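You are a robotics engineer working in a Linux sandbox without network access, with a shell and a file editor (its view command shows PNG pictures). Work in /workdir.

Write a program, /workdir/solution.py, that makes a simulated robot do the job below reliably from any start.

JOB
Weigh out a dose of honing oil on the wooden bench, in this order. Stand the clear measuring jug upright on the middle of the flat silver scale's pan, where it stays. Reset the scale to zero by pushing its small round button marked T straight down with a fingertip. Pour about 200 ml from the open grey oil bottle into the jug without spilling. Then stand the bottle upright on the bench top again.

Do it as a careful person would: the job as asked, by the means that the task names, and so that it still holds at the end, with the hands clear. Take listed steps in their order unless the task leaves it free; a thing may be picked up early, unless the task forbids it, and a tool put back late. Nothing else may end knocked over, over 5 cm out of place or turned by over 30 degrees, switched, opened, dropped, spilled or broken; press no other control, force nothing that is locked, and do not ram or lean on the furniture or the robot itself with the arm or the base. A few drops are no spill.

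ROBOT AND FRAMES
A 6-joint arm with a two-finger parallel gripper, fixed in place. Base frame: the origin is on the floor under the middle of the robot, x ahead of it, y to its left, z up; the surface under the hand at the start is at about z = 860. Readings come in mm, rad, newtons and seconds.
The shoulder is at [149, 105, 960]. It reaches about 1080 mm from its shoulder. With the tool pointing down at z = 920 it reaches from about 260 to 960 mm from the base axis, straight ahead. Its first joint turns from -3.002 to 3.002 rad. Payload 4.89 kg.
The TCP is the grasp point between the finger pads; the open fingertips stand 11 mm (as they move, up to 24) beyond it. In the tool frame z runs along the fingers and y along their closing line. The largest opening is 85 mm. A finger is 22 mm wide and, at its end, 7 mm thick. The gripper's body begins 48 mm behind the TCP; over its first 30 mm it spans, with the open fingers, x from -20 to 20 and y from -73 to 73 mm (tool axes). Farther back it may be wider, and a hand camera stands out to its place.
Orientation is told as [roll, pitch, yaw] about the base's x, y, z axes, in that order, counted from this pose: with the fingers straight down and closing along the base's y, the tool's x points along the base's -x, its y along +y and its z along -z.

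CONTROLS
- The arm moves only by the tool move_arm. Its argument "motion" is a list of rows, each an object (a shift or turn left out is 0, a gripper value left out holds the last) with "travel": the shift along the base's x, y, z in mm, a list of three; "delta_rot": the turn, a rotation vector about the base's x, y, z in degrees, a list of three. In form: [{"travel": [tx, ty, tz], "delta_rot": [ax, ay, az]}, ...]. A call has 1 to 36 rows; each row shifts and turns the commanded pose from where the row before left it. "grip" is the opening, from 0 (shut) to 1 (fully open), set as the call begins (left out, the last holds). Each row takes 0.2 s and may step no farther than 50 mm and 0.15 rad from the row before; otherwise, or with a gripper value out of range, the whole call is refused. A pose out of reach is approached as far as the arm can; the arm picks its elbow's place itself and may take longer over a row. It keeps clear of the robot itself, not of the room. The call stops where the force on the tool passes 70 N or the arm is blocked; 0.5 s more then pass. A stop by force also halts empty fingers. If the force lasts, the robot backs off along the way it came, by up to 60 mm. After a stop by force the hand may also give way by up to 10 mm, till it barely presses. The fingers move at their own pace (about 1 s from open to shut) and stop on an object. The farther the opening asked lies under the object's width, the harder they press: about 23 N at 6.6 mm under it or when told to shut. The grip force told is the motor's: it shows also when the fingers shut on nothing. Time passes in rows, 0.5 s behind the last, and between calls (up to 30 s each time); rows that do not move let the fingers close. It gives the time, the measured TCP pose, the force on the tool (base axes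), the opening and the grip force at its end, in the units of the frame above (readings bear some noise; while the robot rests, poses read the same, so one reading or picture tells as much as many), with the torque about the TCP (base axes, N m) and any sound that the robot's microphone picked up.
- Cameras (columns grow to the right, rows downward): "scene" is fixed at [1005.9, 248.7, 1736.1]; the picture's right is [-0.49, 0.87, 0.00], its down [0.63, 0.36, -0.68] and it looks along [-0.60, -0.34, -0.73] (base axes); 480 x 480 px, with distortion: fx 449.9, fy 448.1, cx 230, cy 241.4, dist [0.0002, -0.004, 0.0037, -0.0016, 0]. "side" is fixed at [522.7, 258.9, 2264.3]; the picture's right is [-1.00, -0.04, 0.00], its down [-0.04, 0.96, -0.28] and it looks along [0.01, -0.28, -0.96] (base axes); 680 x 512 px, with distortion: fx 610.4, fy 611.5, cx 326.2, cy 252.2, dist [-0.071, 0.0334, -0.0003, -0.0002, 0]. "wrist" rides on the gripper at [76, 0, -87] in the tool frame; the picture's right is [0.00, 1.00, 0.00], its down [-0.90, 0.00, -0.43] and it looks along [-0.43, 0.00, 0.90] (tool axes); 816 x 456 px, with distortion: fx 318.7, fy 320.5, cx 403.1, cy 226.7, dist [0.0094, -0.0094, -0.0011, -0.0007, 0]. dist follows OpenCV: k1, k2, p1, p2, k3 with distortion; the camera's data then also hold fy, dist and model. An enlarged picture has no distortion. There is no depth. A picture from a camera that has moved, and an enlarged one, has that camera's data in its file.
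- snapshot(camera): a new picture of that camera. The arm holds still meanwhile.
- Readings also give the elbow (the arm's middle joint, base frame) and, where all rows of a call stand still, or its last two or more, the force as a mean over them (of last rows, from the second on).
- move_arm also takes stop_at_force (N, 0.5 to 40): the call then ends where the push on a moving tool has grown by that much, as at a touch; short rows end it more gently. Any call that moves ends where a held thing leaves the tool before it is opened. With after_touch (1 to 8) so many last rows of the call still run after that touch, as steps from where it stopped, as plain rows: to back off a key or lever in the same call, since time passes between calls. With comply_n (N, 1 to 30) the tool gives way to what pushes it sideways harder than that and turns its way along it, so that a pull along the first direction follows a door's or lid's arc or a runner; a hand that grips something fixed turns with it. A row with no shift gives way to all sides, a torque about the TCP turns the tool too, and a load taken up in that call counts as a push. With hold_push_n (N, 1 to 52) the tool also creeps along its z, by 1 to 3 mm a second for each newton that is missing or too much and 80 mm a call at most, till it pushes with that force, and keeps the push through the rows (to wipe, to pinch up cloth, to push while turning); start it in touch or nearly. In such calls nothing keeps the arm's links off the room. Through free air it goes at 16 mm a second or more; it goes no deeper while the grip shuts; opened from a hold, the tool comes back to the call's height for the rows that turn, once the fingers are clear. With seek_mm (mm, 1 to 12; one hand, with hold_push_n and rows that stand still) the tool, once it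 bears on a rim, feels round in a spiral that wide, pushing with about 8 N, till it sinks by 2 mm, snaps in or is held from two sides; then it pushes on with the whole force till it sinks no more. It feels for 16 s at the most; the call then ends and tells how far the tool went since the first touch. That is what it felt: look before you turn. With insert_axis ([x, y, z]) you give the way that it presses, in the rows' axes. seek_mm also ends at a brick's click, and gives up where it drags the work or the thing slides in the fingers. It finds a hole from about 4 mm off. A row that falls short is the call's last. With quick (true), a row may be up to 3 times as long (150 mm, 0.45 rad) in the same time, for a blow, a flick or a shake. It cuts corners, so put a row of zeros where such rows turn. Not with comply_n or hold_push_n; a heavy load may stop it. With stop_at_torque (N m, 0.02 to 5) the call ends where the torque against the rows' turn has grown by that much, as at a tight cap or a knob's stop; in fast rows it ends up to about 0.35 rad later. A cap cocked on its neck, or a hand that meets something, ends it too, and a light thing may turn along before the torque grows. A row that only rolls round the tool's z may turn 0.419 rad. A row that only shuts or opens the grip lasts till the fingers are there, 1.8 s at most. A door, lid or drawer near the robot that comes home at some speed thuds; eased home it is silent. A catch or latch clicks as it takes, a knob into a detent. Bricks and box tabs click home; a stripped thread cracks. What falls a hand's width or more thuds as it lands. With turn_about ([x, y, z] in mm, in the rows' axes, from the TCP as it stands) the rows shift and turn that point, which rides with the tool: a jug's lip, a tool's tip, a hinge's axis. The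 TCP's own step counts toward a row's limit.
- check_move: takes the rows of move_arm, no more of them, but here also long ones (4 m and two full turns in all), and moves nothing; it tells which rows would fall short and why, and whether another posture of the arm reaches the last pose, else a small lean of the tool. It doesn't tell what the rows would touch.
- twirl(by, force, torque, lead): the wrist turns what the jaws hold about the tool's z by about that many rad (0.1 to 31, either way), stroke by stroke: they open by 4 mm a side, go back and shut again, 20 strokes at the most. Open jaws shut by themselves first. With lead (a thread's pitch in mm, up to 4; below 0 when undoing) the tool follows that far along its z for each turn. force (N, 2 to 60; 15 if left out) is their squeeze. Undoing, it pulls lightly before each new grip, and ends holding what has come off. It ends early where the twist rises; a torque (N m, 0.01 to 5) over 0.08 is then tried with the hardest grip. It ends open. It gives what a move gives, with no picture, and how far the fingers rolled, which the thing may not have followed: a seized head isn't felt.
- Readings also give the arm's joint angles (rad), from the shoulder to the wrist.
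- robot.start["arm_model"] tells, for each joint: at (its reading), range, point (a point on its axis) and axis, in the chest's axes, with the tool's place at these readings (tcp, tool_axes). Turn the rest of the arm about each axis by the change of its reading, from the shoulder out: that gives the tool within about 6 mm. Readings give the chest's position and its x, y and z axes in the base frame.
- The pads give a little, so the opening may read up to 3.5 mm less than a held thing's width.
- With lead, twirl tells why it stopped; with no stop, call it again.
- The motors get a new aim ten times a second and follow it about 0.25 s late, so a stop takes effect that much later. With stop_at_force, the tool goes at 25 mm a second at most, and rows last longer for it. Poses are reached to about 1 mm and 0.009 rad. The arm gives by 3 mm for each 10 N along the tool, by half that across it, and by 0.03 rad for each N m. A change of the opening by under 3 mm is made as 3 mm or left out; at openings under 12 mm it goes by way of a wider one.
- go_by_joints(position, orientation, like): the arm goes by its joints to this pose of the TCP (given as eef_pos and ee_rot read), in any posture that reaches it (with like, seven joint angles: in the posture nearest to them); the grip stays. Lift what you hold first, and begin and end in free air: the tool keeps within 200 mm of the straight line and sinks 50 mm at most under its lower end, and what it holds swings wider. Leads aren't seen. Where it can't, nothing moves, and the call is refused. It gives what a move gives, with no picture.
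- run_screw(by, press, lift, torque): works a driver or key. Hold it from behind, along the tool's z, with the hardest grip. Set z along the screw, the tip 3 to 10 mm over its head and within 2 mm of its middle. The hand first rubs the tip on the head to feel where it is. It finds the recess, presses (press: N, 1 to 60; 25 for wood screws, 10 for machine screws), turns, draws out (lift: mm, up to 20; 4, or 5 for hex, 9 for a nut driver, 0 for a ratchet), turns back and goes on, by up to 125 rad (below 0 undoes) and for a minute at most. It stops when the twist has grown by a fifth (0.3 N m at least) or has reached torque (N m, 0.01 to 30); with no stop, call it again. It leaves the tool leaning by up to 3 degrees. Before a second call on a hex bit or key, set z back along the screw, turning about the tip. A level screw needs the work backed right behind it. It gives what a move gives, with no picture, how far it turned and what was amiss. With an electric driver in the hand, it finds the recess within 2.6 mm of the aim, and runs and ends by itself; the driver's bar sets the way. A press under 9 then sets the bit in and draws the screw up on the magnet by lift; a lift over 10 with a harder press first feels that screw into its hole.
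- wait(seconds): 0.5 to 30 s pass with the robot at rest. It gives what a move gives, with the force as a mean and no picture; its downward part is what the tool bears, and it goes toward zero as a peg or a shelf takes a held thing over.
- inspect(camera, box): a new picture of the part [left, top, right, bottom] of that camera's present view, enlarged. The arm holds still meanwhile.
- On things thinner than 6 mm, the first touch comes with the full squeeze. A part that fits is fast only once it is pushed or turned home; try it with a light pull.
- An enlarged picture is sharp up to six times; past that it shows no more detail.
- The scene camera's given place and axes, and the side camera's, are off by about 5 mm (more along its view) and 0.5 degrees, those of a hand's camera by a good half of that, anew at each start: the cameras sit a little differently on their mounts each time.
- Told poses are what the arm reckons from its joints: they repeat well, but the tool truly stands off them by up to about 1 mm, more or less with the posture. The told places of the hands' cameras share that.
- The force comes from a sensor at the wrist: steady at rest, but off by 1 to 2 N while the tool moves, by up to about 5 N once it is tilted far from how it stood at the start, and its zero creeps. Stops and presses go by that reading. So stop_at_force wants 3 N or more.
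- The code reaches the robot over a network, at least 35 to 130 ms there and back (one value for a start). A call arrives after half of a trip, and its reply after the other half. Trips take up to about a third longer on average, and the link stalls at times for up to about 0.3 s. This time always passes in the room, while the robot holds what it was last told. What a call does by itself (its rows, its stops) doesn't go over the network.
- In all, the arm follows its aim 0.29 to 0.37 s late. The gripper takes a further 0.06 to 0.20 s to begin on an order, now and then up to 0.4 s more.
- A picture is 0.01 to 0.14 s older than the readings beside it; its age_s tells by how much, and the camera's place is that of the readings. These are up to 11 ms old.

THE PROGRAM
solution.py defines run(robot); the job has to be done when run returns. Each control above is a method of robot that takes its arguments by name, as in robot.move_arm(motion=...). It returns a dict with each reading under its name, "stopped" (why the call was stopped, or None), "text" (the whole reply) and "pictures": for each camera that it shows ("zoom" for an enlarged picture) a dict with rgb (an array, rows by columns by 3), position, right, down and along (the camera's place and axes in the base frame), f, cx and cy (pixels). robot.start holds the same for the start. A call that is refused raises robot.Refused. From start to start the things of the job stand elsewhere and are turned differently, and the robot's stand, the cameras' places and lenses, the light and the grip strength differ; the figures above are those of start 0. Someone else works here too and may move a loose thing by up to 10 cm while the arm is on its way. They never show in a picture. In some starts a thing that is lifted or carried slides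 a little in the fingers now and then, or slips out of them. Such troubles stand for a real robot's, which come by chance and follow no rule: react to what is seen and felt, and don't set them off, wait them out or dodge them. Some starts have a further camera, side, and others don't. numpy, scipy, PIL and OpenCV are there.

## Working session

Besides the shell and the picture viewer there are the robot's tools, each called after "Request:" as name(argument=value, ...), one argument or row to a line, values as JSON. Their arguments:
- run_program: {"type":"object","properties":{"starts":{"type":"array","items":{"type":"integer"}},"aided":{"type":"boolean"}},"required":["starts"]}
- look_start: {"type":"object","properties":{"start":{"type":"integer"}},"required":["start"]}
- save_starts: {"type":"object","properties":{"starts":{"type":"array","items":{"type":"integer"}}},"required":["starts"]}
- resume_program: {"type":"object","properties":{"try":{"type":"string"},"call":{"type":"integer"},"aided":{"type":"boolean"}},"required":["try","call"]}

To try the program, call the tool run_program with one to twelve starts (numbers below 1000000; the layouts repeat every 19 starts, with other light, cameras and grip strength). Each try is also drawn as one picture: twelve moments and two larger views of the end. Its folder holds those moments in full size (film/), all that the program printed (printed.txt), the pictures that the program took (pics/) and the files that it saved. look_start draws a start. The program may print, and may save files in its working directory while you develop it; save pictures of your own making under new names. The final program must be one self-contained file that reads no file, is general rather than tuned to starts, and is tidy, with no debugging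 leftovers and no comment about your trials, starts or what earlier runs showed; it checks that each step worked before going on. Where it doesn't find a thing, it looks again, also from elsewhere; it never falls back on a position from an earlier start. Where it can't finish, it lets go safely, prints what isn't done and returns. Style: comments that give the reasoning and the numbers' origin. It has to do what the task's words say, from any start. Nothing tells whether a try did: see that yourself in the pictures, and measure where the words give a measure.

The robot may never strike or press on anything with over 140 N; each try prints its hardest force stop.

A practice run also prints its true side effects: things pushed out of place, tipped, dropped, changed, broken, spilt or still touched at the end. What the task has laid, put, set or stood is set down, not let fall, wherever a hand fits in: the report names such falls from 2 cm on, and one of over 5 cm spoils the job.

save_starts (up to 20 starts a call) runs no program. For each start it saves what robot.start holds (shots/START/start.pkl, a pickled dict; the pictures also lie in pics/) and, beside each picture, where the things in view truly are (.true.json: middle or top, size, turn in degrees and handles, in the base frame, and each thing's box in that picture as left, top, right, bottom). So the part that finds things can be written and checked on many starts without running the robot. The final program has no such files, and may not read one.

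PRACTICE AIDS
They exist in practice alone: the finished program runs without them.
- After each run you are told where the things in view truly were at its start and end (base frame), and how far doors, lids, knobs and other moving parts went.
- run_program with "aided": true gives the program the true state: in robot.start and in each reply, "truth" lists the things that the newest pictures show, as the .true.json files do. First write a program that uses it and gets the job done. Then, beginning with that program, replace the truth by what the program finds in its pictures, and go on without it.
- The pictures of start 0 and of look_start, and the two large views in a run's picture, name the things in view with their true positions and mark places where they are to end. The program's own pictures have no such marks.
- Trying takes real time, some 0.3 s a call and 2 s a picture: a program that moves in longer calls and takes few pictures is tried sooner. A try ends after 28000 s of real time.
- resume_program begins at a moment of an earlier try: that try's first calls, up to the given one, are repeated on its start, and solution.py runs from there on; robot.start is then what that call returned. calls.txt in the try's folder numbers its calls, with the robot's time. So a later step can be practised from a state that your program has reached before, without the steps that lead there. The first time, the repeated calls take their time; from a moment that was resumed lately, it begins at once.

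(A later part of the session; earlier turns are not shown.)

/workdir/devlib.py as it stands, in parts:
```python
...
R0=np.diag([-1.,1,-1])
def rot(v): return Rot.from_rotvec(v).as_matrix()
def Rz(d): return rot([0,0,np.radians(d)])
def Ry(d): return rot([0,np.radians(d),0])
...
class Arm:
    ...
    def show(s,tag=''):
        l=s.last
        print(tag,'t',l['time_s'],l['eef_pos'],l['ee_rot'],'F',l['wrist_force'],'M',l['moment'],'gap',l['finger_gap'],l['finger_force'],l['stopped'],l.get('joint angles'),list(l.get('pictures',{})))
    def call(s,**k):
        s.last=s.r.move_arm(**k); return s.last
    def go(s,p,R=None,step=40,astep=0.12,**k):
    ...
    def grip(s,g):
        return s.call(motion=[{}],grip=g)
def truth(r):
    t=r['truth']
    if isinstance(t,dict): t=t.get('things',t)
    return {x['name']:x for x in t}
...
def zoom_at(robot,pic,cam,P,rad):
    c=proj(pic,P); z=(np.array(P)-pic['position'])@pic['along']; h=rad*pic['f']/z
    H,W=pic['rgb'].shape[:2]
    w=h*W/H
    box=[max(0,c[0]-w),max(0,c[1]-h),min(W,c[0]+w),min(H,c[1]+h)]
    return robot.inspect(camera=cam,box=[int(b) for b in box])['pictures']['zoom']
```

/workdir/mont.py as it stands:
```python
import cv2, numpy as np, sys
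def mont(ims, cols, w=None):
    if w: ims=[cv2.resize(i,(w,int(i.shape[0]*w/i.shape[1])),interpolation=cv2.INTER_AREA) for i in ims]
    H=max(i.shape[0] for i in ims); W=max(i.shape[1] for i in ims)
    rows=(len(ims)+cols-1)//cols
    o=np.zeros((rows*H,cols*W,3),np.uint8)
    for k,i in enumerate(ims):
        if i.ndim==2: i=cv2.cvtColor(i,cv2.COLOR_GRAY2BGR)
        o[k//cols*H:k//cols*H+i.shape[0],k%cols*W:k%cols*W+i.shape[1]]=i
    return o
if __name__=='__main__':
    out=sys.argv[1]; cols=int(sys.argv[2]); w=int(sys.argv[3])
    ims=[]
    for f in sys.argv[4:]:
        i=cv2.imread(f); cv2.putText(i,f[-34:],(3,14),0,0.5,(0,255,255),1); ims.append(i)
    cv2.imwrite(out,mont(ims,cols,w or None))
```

View /workdir/v/a.png

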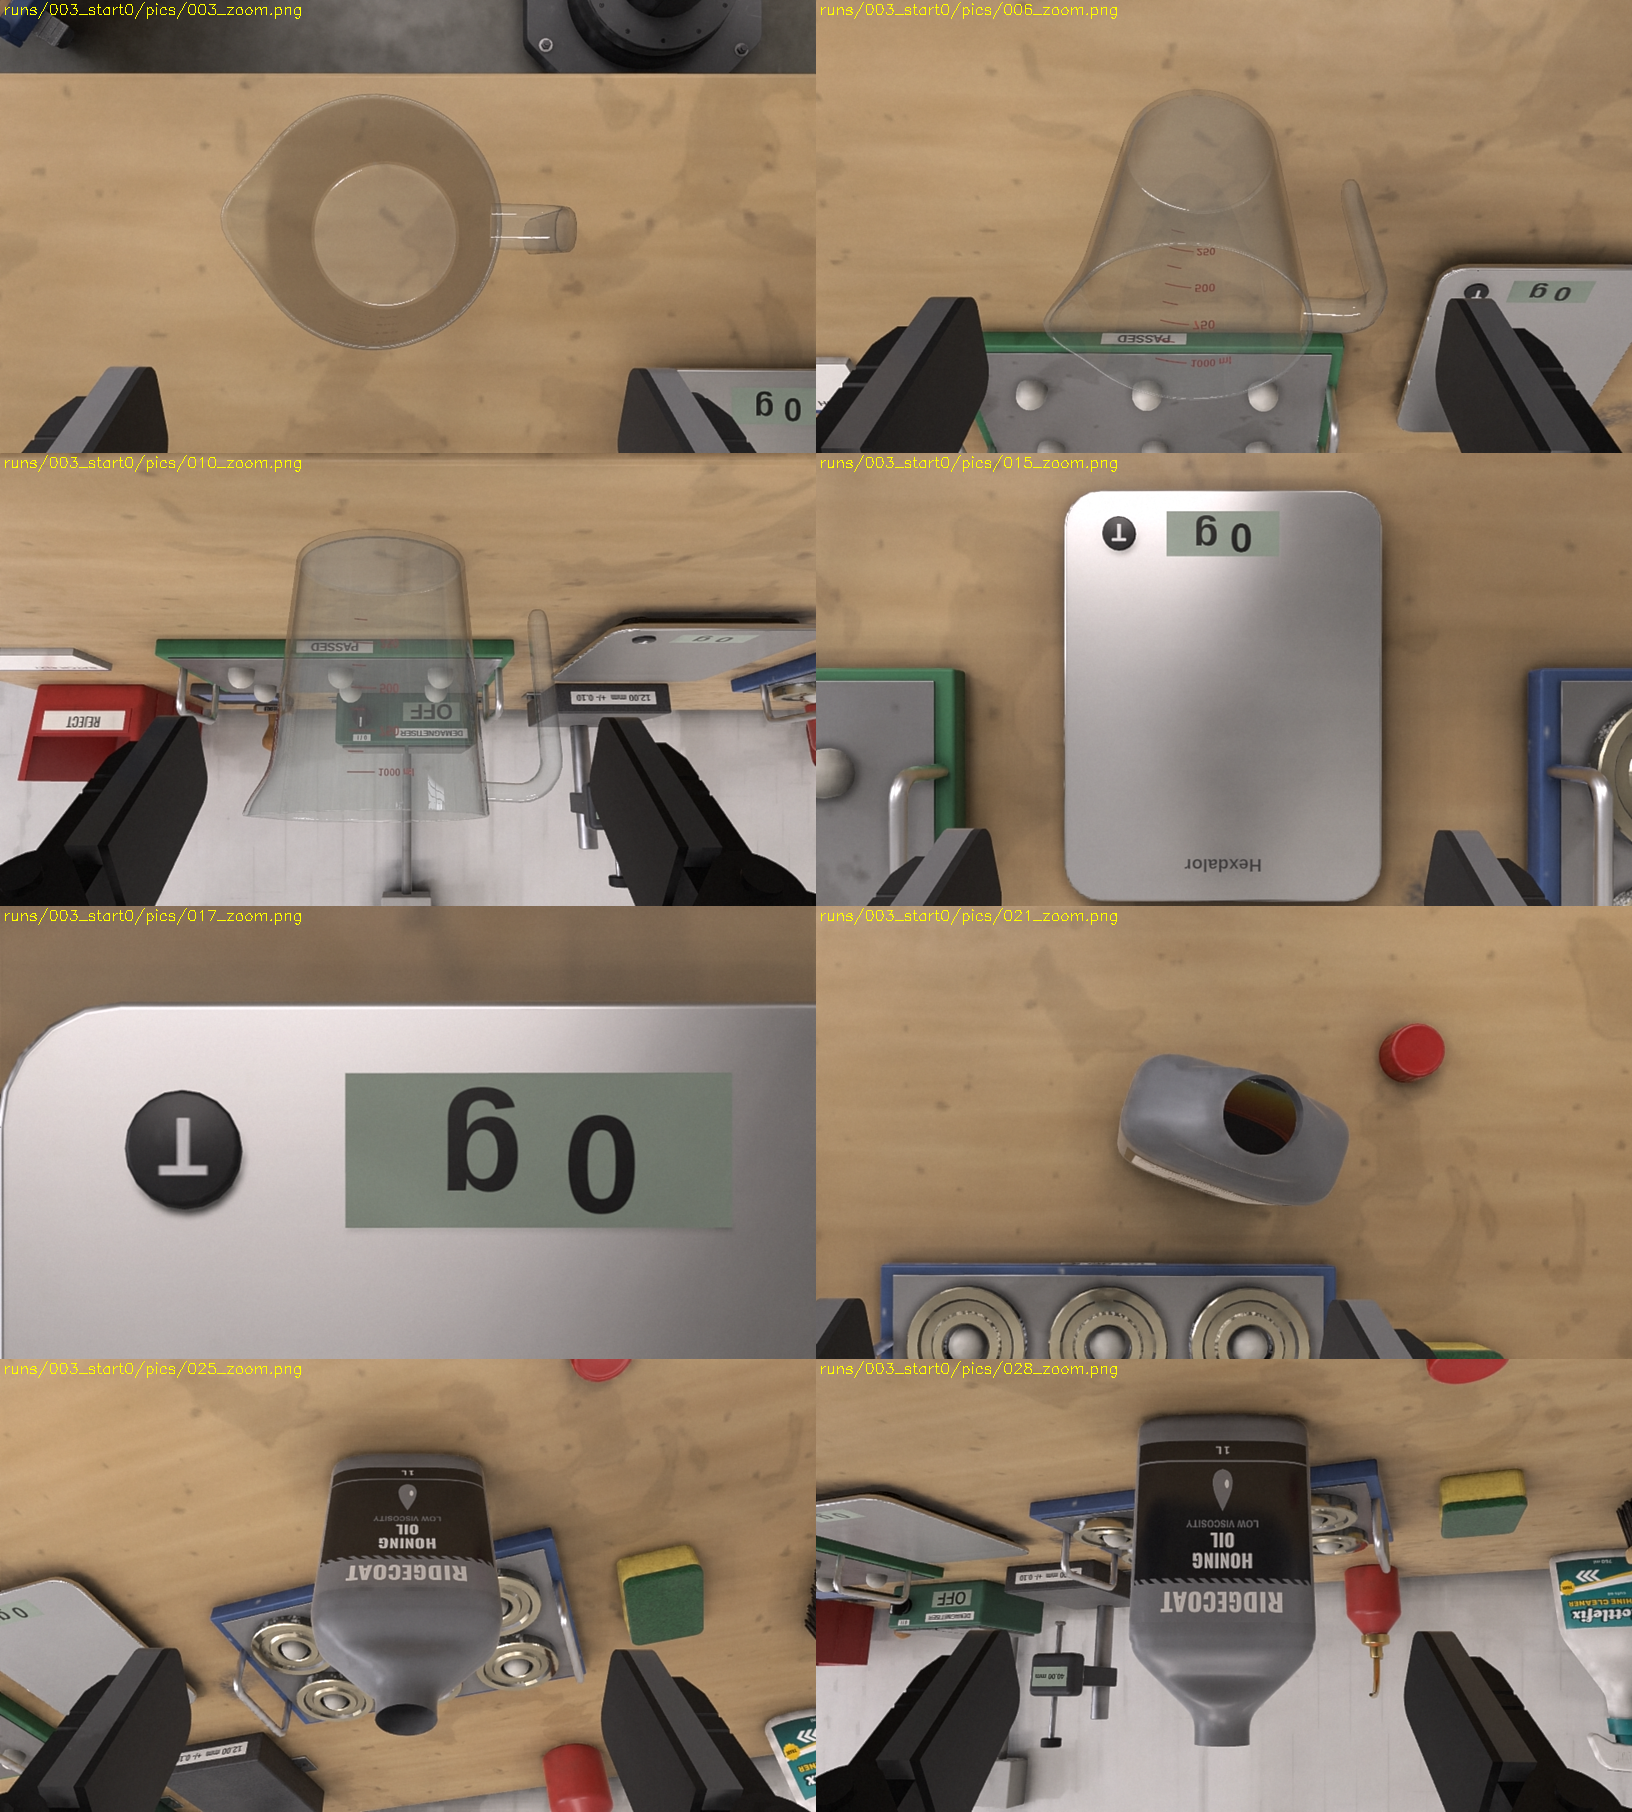

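View /workdir/runs/003_start0/film.png

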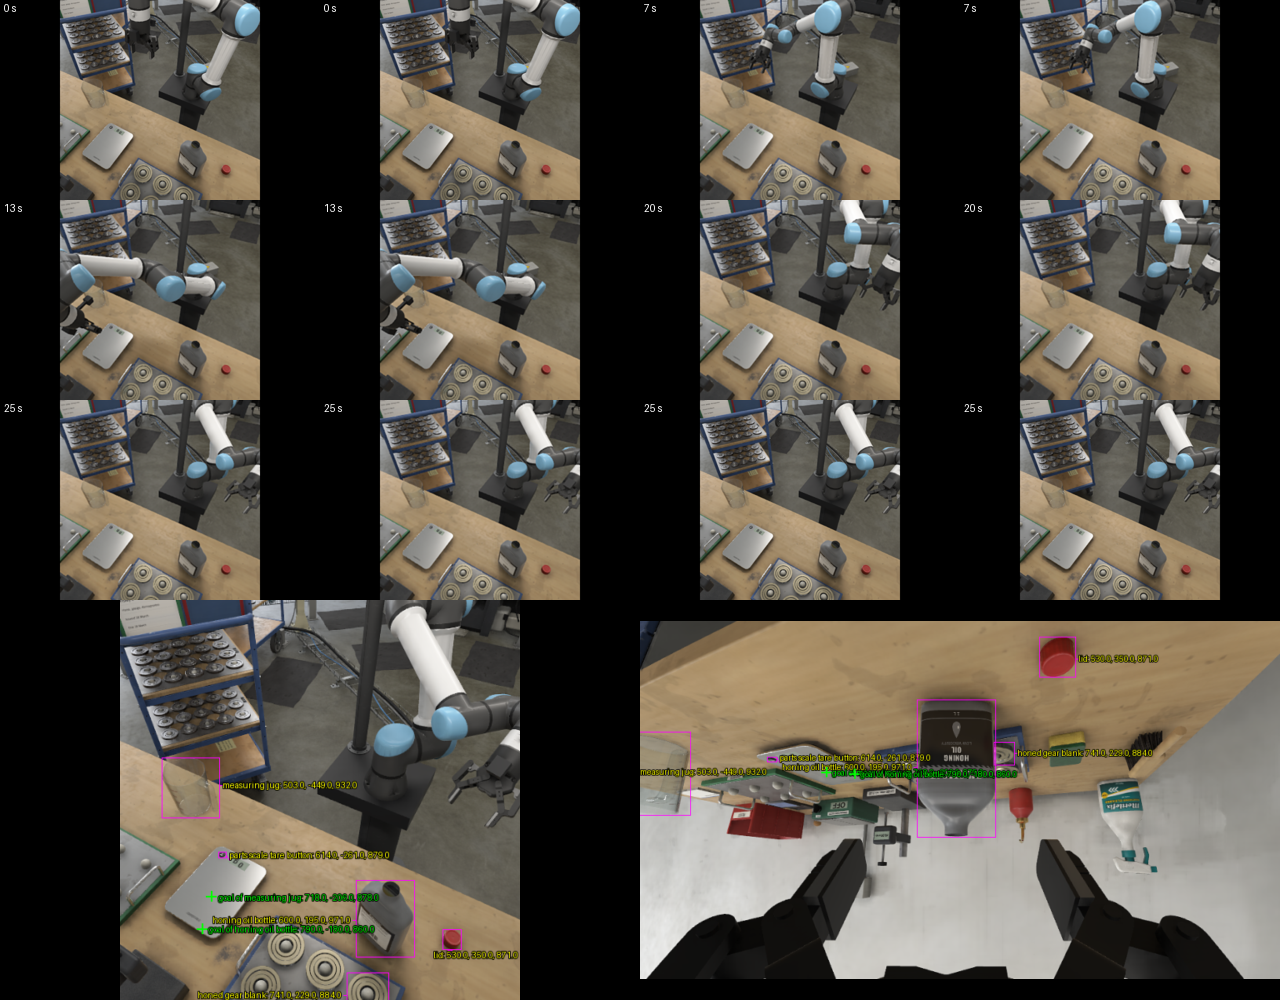

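```bash
cd /workdir; cat > vis.py <<'E'
import cv2, json, numpy as np, pickle
def load(path):
    d=json.load(open(path[:-4]+'.json'))
    p={k:(np.array(v,float) if isinstance(v,list) else v) for k,v in d.items()}
    p['rgb']=cv2.imread(path)[:,:,::-1].copy(); return p
def proj(pic,P):
    d=np.asarray(P,float)-pic['position']; z=d@pic['along']
    x=(d@pic['right'])/z; y=(d@pic['down'])/z
    if 'dist' in pic:
        k1,k2,p1,p2,k3=pic['dist']; r2=x*x+y*y; k=1+r2*(k1+r2*(k2+r2*k3))
        x,y=x*k+2*p1*x*y+p2*(r2+2*x*x), y*k+p1*(r2+2*y*y)+2*p2*x*y
    return np.stack([pic['cx']+pic['f']*x,pic['cy']+pic.get('fy',pic['f'])*y],-1)
def ray(pic,u,v): return pic['along']+pic['right']*(u-pic['cx'])/pic['f']+pic['down']*(v-pic['cy'])/pic.get('fy',pic['f'])
def onz(pic,u,v,z):
    r=ray(pic,u,v); return pic['position']+r*(z-pic['position'][2])/r[2]
def plane(pic,o,ex,ey,xr,yr,s=3):
    X,Y=np.meshgrid(np.arange(xr[0],xr[1],1/s),np.arange(yr[0],yr[1],1/s))
    uv=proj(pic,np.array(o)+X[...,None]*np.array(ex)+Y[...,None]*np.array(ey)).astype(np.float32)
    im=cv2.remap(pic['rgb'],uv[...,0],uv[...,1],cv2.INTER_CUBIC)[:,:,::-1].copy()
    for x in range(int(np.ceil(xr[0]/20))*20,int(xr[1]),20):
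        u=int((x-xr[0])*s); cv2.line(im,(u,0),(u,8),(0,255,0)); cv2.putText(im,str(x),(u-10,20),0,.35,(0,255,0))
        for y in range(int(np.ceil(yr[0]/20))*20,int(yr[1]),20):
            cv2.circle(im,(u,int((y-yr[0])*s)),1,(0,255,0),-1)
    for y in range(int(np.ceil(yr[0]/20))*20,int(yr[1]),20):
        v=int((y-yr[0])*s); cv2.putText(im,str(y),(0,v+4),0,.35,(0,255,0))
    return im
E
cat > m1.py <<'E'
from vis import *; from mont import mont
D='runs/003_start0/pics/'
a=np.radians(89); e=np.array([np.cos(a),np.sin(a),0]); n=np.array([-e[1],e[0],0])
i1=plane(load(D+'003_zoom.png'),[503,-449,1005],e,n,(-110,110),(-80,80))
i2=plane(load(D+'010_zoom.png'),[503,-449,860],e,[0,0,1],(-110,110),(-30,170))
a=np.radians(-109); e=np.array([np.cos(a),np.sin(a),0]); n=np.array([-e[1],e[0],0])
i3=plane(load(D+'028_zoom.png'),[600,195,860],e,[0,0,1],(-110,110),(-20,240))
i4=plane(load(D+'015_zoom.png'),[718,-206,878],[0,1,0],[1,0,0],(-110,110),(-140,100))
cv2.imwrite('v/a.png',mont([i1,i2,i3,i4],2))
E
python3 m1.py
```

```text
(no output)
```

View /workdir/v/a.png

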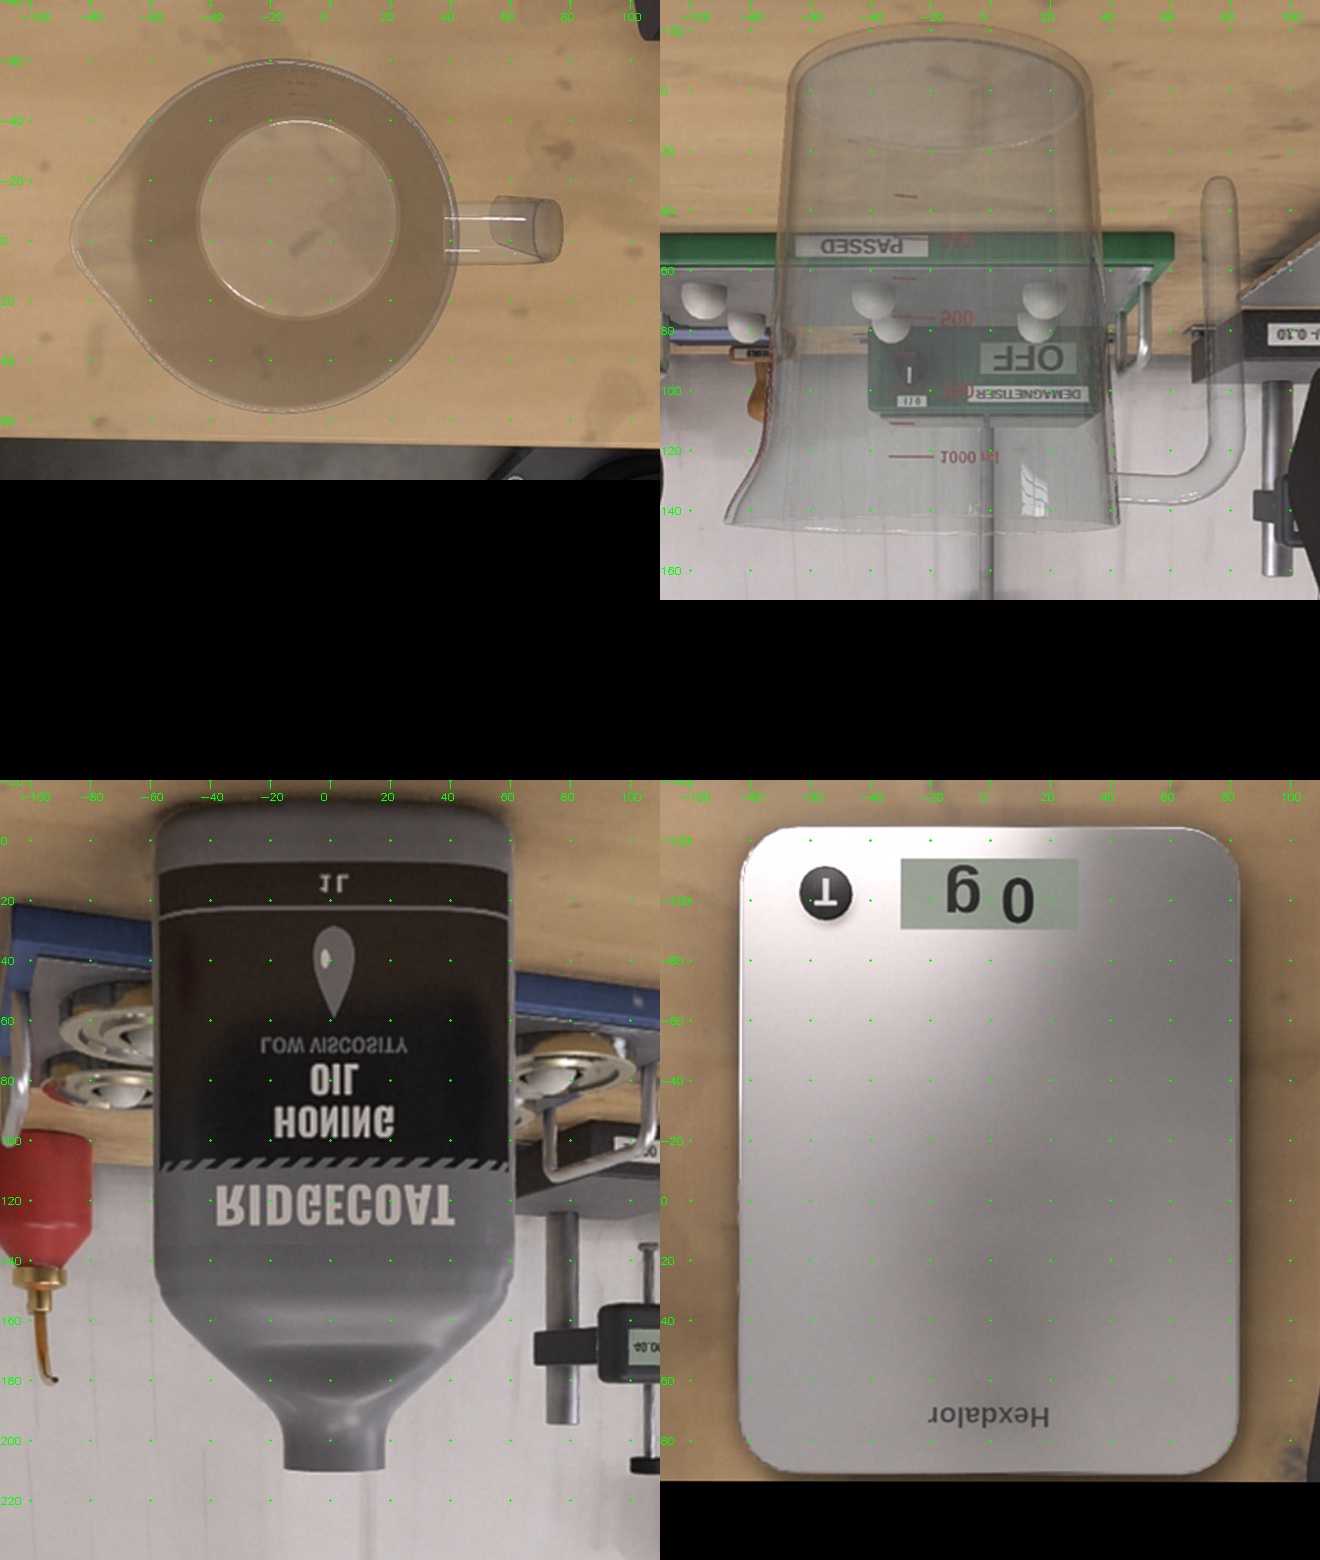

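```bash
cd /workdir
cat > solution.py <<'E'
import sys,os,time
sys.path.insert(0,'/workdir')
from devlib import *
def ev(d): return np.array([np.cos(np.radians(d)),np.sin(np.radians(d)),0])
def tr(a,n): 
    t=truth(a.last).get(n); return t and {k:v for k,v in t.items() if k not in('box','size','name','handles')}
def run(robot):
    a=Arm(robot); T=truth(robot.start)
    j=T['measuring jug']; J=np.array(j['centre'])-16*ev(j['yaw']); J[2]=1005
    b=T['honing oil bottle']; B=np.array(b['centre']); B[2]=860
    S=np.array(T['parts scale pan']['top']); K=np.array(T['parts scale tare button']['handles'][0])
    snap=lambda c='wrist': robot.snapshot(camera=c)['pictures'][c]
    # pinch with closing axis radial at azimuth az
    az=j['yaw']+90; yaw=az-90
    R=rot(np.radians(3.35)*ev(az+90))@Rz(yaw)@R0
    G=J+56.5*ev(az)+[0,0,-20]
    a.go(G+[0,0,120],R,grip=0.5); a.go(G+[0,0,50],R); a.show('pre'); snap()
    a.go(G,R,step=15); a.show('at'); snap()
    a.grip(0); a.show('shut'); print(tr(a,'measuring jug'))
    a.go(G+[0,0,80],R,step=15); a.show('up'); print(tr(a,'measuring jug')); snap()
    a.last=robot.wait(seconds=2); print(a.last['mean force'],a.last['moment'])
    d=Rz(-90+30) ; R2=d@R; G2=S+[0,0,145]+d@(G-J)
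    a.go(G2+[0,0,60],R2); a.go(G2+[0,0,10],R2,step=15); a.show('over'); print(tr(a,'measuring jug')); snap()
    a.go(G2+[0,0,-6],R2,step=2,stop_at_force=4); a.show('down'); print(tr(a,'measuring jug'))
    a.grip(.5); a.go(a.p+[0,0,80],step=20); a.show('left'); print(tr(a,'measuring jug')); 
    R=Rz(28)@R0
    a.go(K+[0,0,230],R,grip=0); p=snap(); zoom_at(robot,p,'wrist',S+[-102,0,0],40)
    a.go(K+[0,0,50],R); a.go(K+[0,0,35],R); a.show('above'); snap()
    for i in range(14):
        a.call(motion=[dict(travel=[0,0,-1.5]),{},{}]); a.show('press'); print(tr(a,'parts scale tare button'), a.last.get('mean force'), [k for k in a.last if 'sound' in k])
        if a.last['wrist_force'][2]>9: break
    print(a.last['text'])
    a.go(K+[0,0,230],R); p=snap(); zoom_at(robot,p,'wrist',S+[-102,0,0],40)
    a.go(K+[0,0,350],R,grip=1)
    h=b['yaw']; phi=15
    R=Rz(h)@Ry(-(90-phi))@Rz(180)@R0
    G=B-22*ev(h)+[0,0,100]
    P=G-110*R[:,2]
    a.go(P+[0,0,250],R); a.show('hi'); a.go(P,R); a.show('pre'); snap(); 
    a.go(G,R,step=15); a.show('at'); snap()
    a.last=robot.wait(seconds=2); print(a.last['mean force'],a.last['moment'])
    a.grip(0); a.show('shut'); print(tr(a,'honing oil bottle'))
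    a.go(G+[0,0,40],R,step=10); a.show('up'); print(tr(a,'honing oil bottle')); snap()
    a.last=robot.wait(seconds=2); print(a.last['mean force'],a.last['moment']); print(tr(a,'honing oil bottle'))
    print(robot._n)
E
```

```text
(no output)
```

Request:
run_program(
  starts=[0],
  aided=true,
)

```text
start 0: the program ran to its end; ended at 50 s after 36 calls; force stops 0; side effects: motor oil is still touched; picture: runs/004_start0/film.png
truly, at the start (base frame, mm): measuring jug middle [503.0, -449.0, 932.0], turned 89.0 degrees; parts scale pan top [718.0, -206.0, 878.0], turned -90.0 degrees; parts scale tare button middle [614.0, -261.0, 879.0], slid to -0.0 (shut 0.0, open 2.0); honing oil bottle middle [600.0, 195.0, 971.0], turned -109.0 degrees; checking bench top top [790.0, -180.0, 860.0], turned 90.0 degrees
truly, at the end (base frame, mm): measuring jug middle [733.0, -200.0, 950.0], turned 26.0 degrees; parts scale pan top [718.0, -206.0, 878.0], turned -90.0 degrees; parts scale tare button middle [614.0, -261.0, 879.0], slid to -0.0 (shut 0.0, open 2.0); honing oil bottle middle [601.0, 195.0, 1011.0], turned -109.0 degrees; checking bench top top [790.0, -180.0, 860.0], turned 90.0 degrees; honed gear blank middle [741.0, 229.0, 884.0], turned 90.0 degrees; honed gear blank middle [741.0, 129.0, 884.0], turned 140.0 degrees; lid middle [530.0, 350.0, 871.0], turned 90.0 degrees; blue peg tray middle [790.0, 129.0, 893.0], turned -90.0 degrees; honed gear blank middle [741.0, 29.0, 884.0], turned 110.0 degrees; honed gear blank middle [839.0, 229.0, 884.0], turned -120.0 degrees; sponge middle [790.0, 374.0, 876.0]; honed gear blank middle [839.0, 129.0, 884.0], turned -70.0 degrees; honed gear blank middle [839.0,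 29.0, 884.0], turned -20.0 degrees; parts scale middle [700.0, -206.0, 869.0], turned -90.0 degrees
truly, parts that move: parts scale tare button slides from 0 (shut) to 2 (open) mm: -0 at the start, -0 to -0 on the way, -0 at the end; top bench drawer slides from 0 (shut) to 420 (open) mm: 0 at the start, 0 to 0 on the way, 0 at the end; gauge plunger slides from 0 (shut) to 28 (open) mm: -0 at the start, -0 to -0 on the way, -0 at the end; demagnetiser switch turns from 0 (shut) to 90 (open) degrees: 0 at the start, 0 to 0 on the way, 0 at the end
 -200.0, 950.0], 'yaw': 27.0, 'tilt': 0, 'foot_top_z': [878.0, 1023.0]}
left t 23.6 [691.0, -156.3, 1083.6] [-0.065, 0.002, 0.504] F [-0.2, -0.5, -0.8] M [0.06, -0.03, -0.04] gap 42.8 0.0 None [-0.435, 0.326, 0.0, 1.354, 1.731, 1.611, -0.941] []
{'centre': [731.0, -200.0, 950.0], 'yaw': 27.0, 'tilt': 0, 'foot_top_z': [878.0, 1023.0]}
above t 27.9 [614.9, -263.0, 934.4] [-0.014, -0.07, 0.494] F [-9.6, -3.3, 53.2] M [1.67, -2.64, 0.13] gap 0.0 18.9 None [-0.684, 0.347, 0.0, 1.726, 2.11, 1.513, -1.178] []
press t 29.3 [615.7, -262.8, 933.9] [-0.016, -0.077, 0.496] F [-9.0, -4.1, 53.8] M [1.76, -2.51, 0.13] gap 0.0 18.3 None [-0.688, 0.346, 0.0, 1.73, 2.119, 1.506, -1.18] []
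{'centre': [614.0, -261.0, 879.0], 'moves': 'slides', 'axis': [0.0, 0.0, -1.0], 'now': -0.0, 'shut_open': [0.0, 2.0]} [-9.18, -4.03, 53.54] []
time_s: 29.3
eef_pos: [615.7, -262.8, 933.9]
ee_rot: [-0.016, -0.077, 0.496]
wrist_force: [-9.0, -4.1, 53.8]
mean force: [-9.18, -4.03, 53.54]
moment: [1.76, -2.51, 0.13]
finger_gap: 0.0
finger_force: 18.3
joint angles: [-0.688, 0.346, 0.0, 1.73, 2.119, 1.506, -1.18]
elbow: [176.0, -86.0, 1360.0]
joints allow a turn about the tool's z of: [4.189, -1.92]
chest position: [-1.1, 0.2, 959.9]
chest axes: [[1.0, 0.0, 0.0014], [0.0, 1.0, -0.0003], [-0.0014, 0.0003, 1.0]]
hi t 36.1 [632.4, 161.8, 1235.5] [-0.176, 0.96, 0.909] F [-0.9, -1.6, -3.0] M [-0.17, 0.08, -0.03] gap 85.1 0.0 None [0.297, 0.915, 0.0, 0.051, 0.185, 2.224, -0.428] []
pre t 38.6 [640.1, 297.8, 1016.5] [-0.052, 1.269, 1.175] F [-0.9, -2.5, -3.5] M [-0.3, 0.15, -0.06] gap 85.1 0.0 None [0.504, 1.283, 0.0, 0.031, 0.136, 2.257, -0.241] []
at t 40.8 [607.1, 215.5, 959.9] [-0.012, 1.309, 1.225] F [-1.1, -2.3, -2.8] M [-0.25, 0.08, -0.02] gap 85.1 0.1 None [0.435, 0.909, 0.0, 0.932, 0.641, 2.34, -0.26] []
[-0.66, -1.81, -3.31] [-0.3, 0.09, -0.08]
shut t 45.6 [606.9, 215.7, 960.1] [-0.021, 1.309, 1.216] F [-1.9, -1.3, -3.4] M [-0.36, 0.04, -0.05] gap 57.2 22.5 None [0.435, 0.911, 0.0, 0.93, 0.637, 2.339, -0.257] []
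{'centre': [600.0, 195.0, 972.0], 'yaw': -109.0, 'tilt': 0, 'foot_top_z': [860.0, 1083.0]}
up t 47.1 [607.8, 215.7, 999.3] [0.016, 1.305, 1.258] F [-0.8, -2.0, -13.2] M [-0.23, 0.1, -0.06] gap 57.2 23.1 None [0.435, 0.88, 0.0, 0.883, 0.567, 2.344, -0.272] []
{'centre': [601.0, 195.0, 1011.0], 'yaw': -109.0, 'tilt': 1, 'foot_top_z': [899.0, 1123.0]}
[-0.87, -1.87, -13.45] [-0.25, 0.1, -0.08]
{'centre': [601.0, 195.0, 1011.0], 'yaw': -109.0, 'tilt': 1, 'foot_top_z': [899.0, 1123.0]}
37
```

```bash
cd /workdir; head -14 runs/004_start0/printed.txt | cut -c1-250; python3 mont.py v/a.png 3 600 $(ls runs/004_start0/pics/*.png | grep -v 000_)
```

```text
pre t 4.4 [446.8, -463.5, 1034.5] [-0.06, -0.005, 1.552] F [-0.1, -0.6, 0.1] M [0.07, -0.01, -0.01] gap 42.8 0.1 None [-1.122, 0.239, 0.0, 1.588, 1.85, 1.515, -2.674] []
at t 6.0 [446.2, -464.4, 985.7] [-0.06, -0.004, 1.552] F [-0.3, -0.2, 0.4] M [0.03, -0.05, 0.0] gap 42.8 0.1 None [-1.124, 0.276, 0.0, 1.672, 1.97, 1.515, -2.676] []
shut t 7.8 [446.0, -464.0, 985.8] [-0.063, 0.0, 1.553] F [-0.6, 0.5, 0.4] M [-0.04, -0.09, 0.01] gap 5.1 21.3 None [-1.124, 0.272, 0.0, 1.679, 1.979, 1.515, -2.676] []
{'centre': [502.0, -451.0, 932.0], 'yaw': 87.0, 'tilt': 0, 'foot_top_z': [860.0, 1005.0]}
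up t 9.7 [445.9, -463.8, 1064.5] [-0.058, 0.001, 1.552] F [0.2, -0.2, -1.5] M [0.02, 0.09, -0.02] gap 5.1 21.1 None [-1.122, 0.222, 0.0, 1.532, 1.782, 1.52, -2.674] []
{'centre': [501.0, -451.0, 1010.0], 'yaw': 87.0, 'tilt': 1, 'foot_top_z': [936.0, 1084.0]}
[0.34, -0.45, -1.7] [0.06, 0.11, 0.01]
over t 18.4 [691.6, -155.8, 1012.6] [-0.056, -0.002, 0.51] F [-0.5, -0.4, -1.3] M [0.14, -0.03, 0.01] gap 5.1 21.0 None [-0.438, 0.361, 0.0, 1.489, 1.897, 1.602, -0.948] []
{'centre': [731.0, -198.0, 958.0], 'yaw': 27.0, 'tilt': 1, 'foot_top_z': [885.0, 1032.0]}
down t 20.6 [691.0, -156.2, 1003.6] [-0.065, 0.002, 0.504] F [0.1, -0.2, 0.0] M [0.02, -0.03, 0.01] gap 5.1 21.4 stopped in row 7: the force on the tool changed by as much as was asked; the commanded pose now lies on the row's line, as far along as t
{'centre': [731.0, -200.0, 950.0], 'yaw': 27.0, 'tilt': 0, 'foot_top_z': [878.0, 1023.0]}
left t 23.6 [691.0, -156.3, 1083.6] [-0.065, 0.002, 0.504] F [-0.2, -0.5, -0.8] M [0.06, -0.03, -0.04] gap 42.8 0.0 None [-0.435, 0.326, 0.0, 1.354, 1.731, 1.611, -0.941] []
{'centre': [731.0, -200.0, 950.0], 'yaw': 27.0, 'tilt': 0, 'foot_top_z': [878.0, 1023.0]}
above t 27.9 [614.9, -263.0, 934.4] [-0.014, -0.07, 0.494] F [-9.6, -3.3, 53.2] M [1.67, -2.64, 0.13] gap 0.0 18.9 None [-0.684, 0.347, 0.0, 1.726, 2.11, 1.513, -1.178] []
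```

View /workdir/v/a.png

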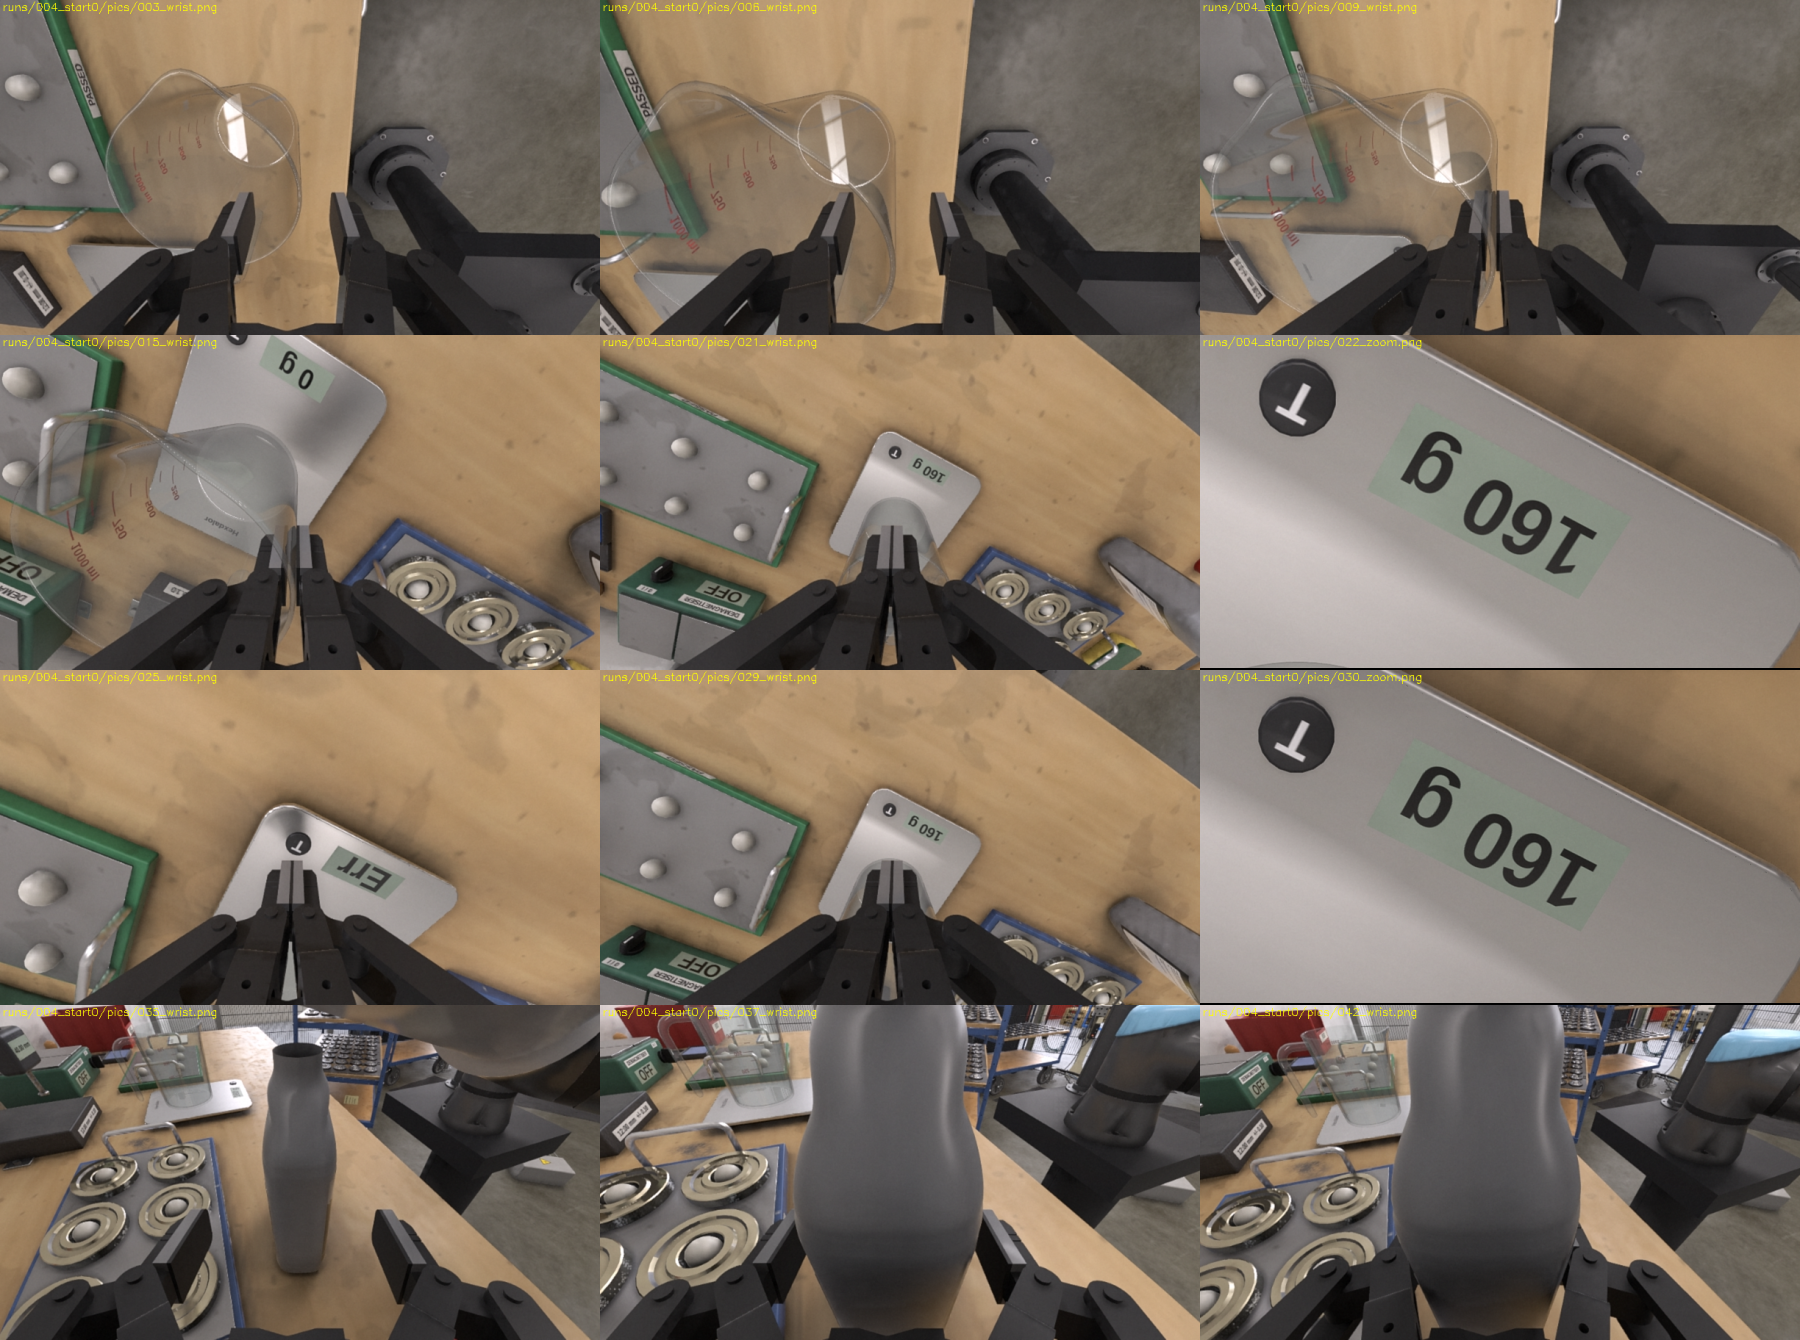

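```bash
cd /workdir
cat > solution.py <<'E'
import sys,os,time
sys.path.insert(0,'/workdir')
from devlib import *
def ev(d): return np.array([np.cos(np.radians(d)),np.sin(np.radians(d)),0])
def tr(a,n): 
    t=truth(a.last).get(n); return t and {k:v for k,v in t.items() if k not in('box','size','name','handles')}
def run(robot):
    a=Arm(robot)
    S=np.array([718,-206,878.])
    snap=lambda c='wrist': robot.snapshot(camera=c)['pictures'][c]
    sc=snap('scene')
    phi=15; h=-60
    Rg=Ry(-(90-phi))@Rz(180)@R0
    def pose(th,lip):
        Rb=Rz(h)@Ry(th)
        return lip+Rb@(np.array([-22,0,100.])-[17,0,210]), Rb@Rg
    a.go(a.p+[0,0,60],step=15)
    lip=S+[0,0,145+100]-15*ev(h)
    a.go(*pose(10,lip-110*ev(h)),step=15,astep=.04); a.show('near')
    a.go(*pose(30,lip-30*ev(h)),step=10,astep=.04); a.show('near')
    a.go(*pose(32,lip),step=10,astep=.04); a.show('near')
    for th in range(34,72,3):
        a.go(*pose(th,lip),astep=.01); a.last=robot.wait(seconds=1)
        print(th,a.last['time_s'],a.last['mean force'],a.last['moment'],tr(a,'honing oil bottle'),tr(a,'measuring jug'))
        zoom_at(robot,sc,'scene',S+[-102,0,0],50); snap()
        if th in(52,61,70): zoom_at(robot,sc,'scene',S+[0,0,170],220)
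    print(a.last['text'])
    a.go(*pose(30,lip),astep=.05);zoom_at(robot,sc,'scene',S+[-102,0,0],50);zoom_at(robot,sc,'scene',S+[0,0,70],120)
E
```

```text
(no output)
```

Request:
resume_program(
  try="004_start0",
  call=36,
  aided=true,
)

```text
start 0: the program ran to its end; ended at 332 s after 87 calls; force stops 0; side effects: motor oil is still touched; picture: runs/005_start0/film.png
truly, at the start (base frame, mm): measuring jug middle [503.0, -449.0, 932.0], turned 89.0 degrees; parts scale pan top [718.0, -206.0, 878.0], turned -90.0 degrees; parts scale tare button middle [614.0, -261.0, 879.0], slid to -0.0 (shut 0.0, open 2.0); honing oil bottle middle [600.0, 195.0, 971.0], turned -109.0 degrees; checking bench top top [790.0, -180.0, 860.0], turned 90.0 degrees
truly, at the end (base frame, mm): measuring jug middle [733.0, -200.0, 950.0], turned 26.0 degrees; parts scale pan top [718.0, -206.0, 878.0], turned -90.0 degrees; parts scale tare button middle [614.0, -261.0, 879.0], slid to -0.0 (shut 0.0, open 2.0); honing oil bottle middle [625.0, 30.0, 1046.0], turned -79.0 degrees; checking bench top top [790.0, -180.0, 860.0], turned 90.0 degrees; honed gear blank middle [741.0, 29.0, 884.0], turned 110.0 degrees; honed gear blank middle [741.0, 129.0, 884.0], turned 140.0 degrees; blue peg tray middle [790.0, 129.0, 893.0], turned -90.0 degrees; honed gear blank middle [741.0, 229.0, 884.0], turned 90.0 degrees; honed gear blank middle [839.0, 29.0, 884.0], turned -20.0 degrees; honed gear blank middle [839.0, 129.0, 884.0], turned -70.0 degrees; parts scale middle [700.0, -206.0, 869.0], turned -90.0 degrees; honed gear blank middle [839.0, 229.0, 884.0], turned -120.0 degrees; lid middle [530.0, 350.0, 871.0], turned 90.0 degrees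; sponge middle [790.0, 374.0, 876.0]; gauge plunger middle [953.0, -180.0, 1056.0], slid to -0.0 (shut 0.0, open 28.0)
truly, parts that move: parts scale tare button slides from 0 (shut) to 2 (open) mm: -0 at the start, -0 to -0 on the way, -0 at the end; top bench drawer slides from 0 (shut) to 420 (open) mm: 0 at the start, 0 to 0 on the way, 0 at the end; gauge plunger slides from 0 (shut) to 28 (open) mm: -0 at the start, -0 to -0 on the way, -0 at the end; demagnetiser switch turns from 0 (shut) to 90 (open) degrees: 0 at the start, 0 to 0 on the way, 0 at the end
8.0, 1023.0]}
46 140.9 [-0.34, -1.04, -10.86] [0.06, -0.04, 0.06] {'centre': [625.0, 31.0, 1046.0], 'yaw': -79.0, 'tilt': 7, 'foot_top_z': [928.0, 1164.0]} {'centre': [733.0, -200.0, 950.0], 'yaw': 26.0, 'tilt': 0, 'foot_top_z': [878.0, 1023.0]}
49 161.2 [-0.32, -1.04, -10.82] [0.14, -0.02, 0.03] {'centre': [625.0, 31.0, 1046.0], 'yaw': -79.0, 'tilt': 7, 'foot_top_z': [928.0, 1164.0]} {'centre': [733.0, -200.0, 950.0], 'yaw': 26.0, 'tilt': 0, 'foot_top_z': [878.0, 1023.0]}
52 182.3 [-0.37, -1.0, -10.81] [0.05, -0.03, 0.0] {'centre': [625.0, 31.0, 1046.0], 'yaw': -79.0, 'tilt': 7, 'foot_top_z': [928.0, 1164.0]} {'centre': [733.0, -200.0, 950.0], 'yaw': 26.0, 'tilt': 0, 'foot_top_z': [878.0, 1023.0]}
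55 204.4 [-0.4, -0.99, -10.77] [0.09, -0.04, 0.07] {'centre': [625.0, 31.0, 1046.0], 'yaw': -79.0, 'tilt': 7, 'foot_top_z': [928.0, 1164.0]} {'centre': [733.0, -200.0, 950.0], 'yaw': 26.0, 'tilt': 0, 'foot_top_z': [878.0, 1023.0]}
58 227.5 [-0.43, -1.08, -10.8] [0.1, -0.02, 0.01] {'centre': [625.0, 31.0, 1046.0], 'yaw': -79.0, 'tilt': 7, 'foot_top_z': [928.0, 1164.0]} {'centre': [733.0, -200.0, 950.0], 'yaw': 26.0, 'tilt': 0, 'foot_top_z': [878.0, 1023.0]}
61 251.6 [-0.43, -1.08, -10.84] [0.06, -0.05, 0.07] {'centre': [625.0, 31.0, 1046.0], 'yaw': -79.0, 'tilt': 7, 'foot_top_z': [928.0, 1164.0]} {'centre': [733.0, -200.0, 950.0], 'yaw': 26.0, 'tilt': 0, 'foot_top_z': [878.0, 1023.0]}
64 276.8 [-0.3, -1.24, -11.95] [-0.09, -0.07, 0.0] {'centre': [625.0, 31.0, 1046.0], 'yaw': -79.0, 'tilt': 7, 'foot_top_z': [928.0, 1165.0]} {'centre': [733.0, -200.0, 950.0], 'yaw': 26.0, 'tilt': 0, 'foot_top_z': [878.0, 1023.0]}
67 303.4 [-0.25, -1.26, -11.88] [-0.09, -0.1, 0.04] {'centre': [625.0, 31.0, 1046.0], 'yaw': -79.0, 'tilt': 7, 'foot_top_z': [928.0, 1165.0]} {'centre': [733.0, -200.0, 950.0], 'yaw': 26.0, 'tilt': 0, 'foot_top_z': [878.0, 1023.0]}
70 330.9 [-0.19, -1.35, -11.92] [-0.01, -0.08, 0.0] {'centre': [625.0, 30.0, 1046.0], 'yaw': -79.0, 'tilt': 7, 'foot_top_z': [928.0, 1165.0]} {'centre': [733.0, -200.0, 950.0], 'yaw': 26.0, 'tilt': 0, 'foot_top_z': [878.0, 1023.0]}
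time_s: 330.9
eef_pos: [620.1, 53.1, 1037.6]
ee_rot: [0.056, 1.192, 1.819]
wrist_force: [-0.2, -1.2, -11.5]
mean force: [-0.19, -1.35, -11.92]
moment: [-0.01, -0.08, 0.0]
finger_gap: 57.2
finger_force: 22.8
joint angles: [0.257, 0.347, 0.0, 1.806, 1.983, 2.758, -1.408]
elbow: [198.0, 42.9, 1360.1]
chest position: [0.2, 0.1, 960.0]
chest axes: [[1.0, 0.0, -0.0002], [0.0, 1.0, 0.0], [0.0002, 0.0, 1.0]]
```

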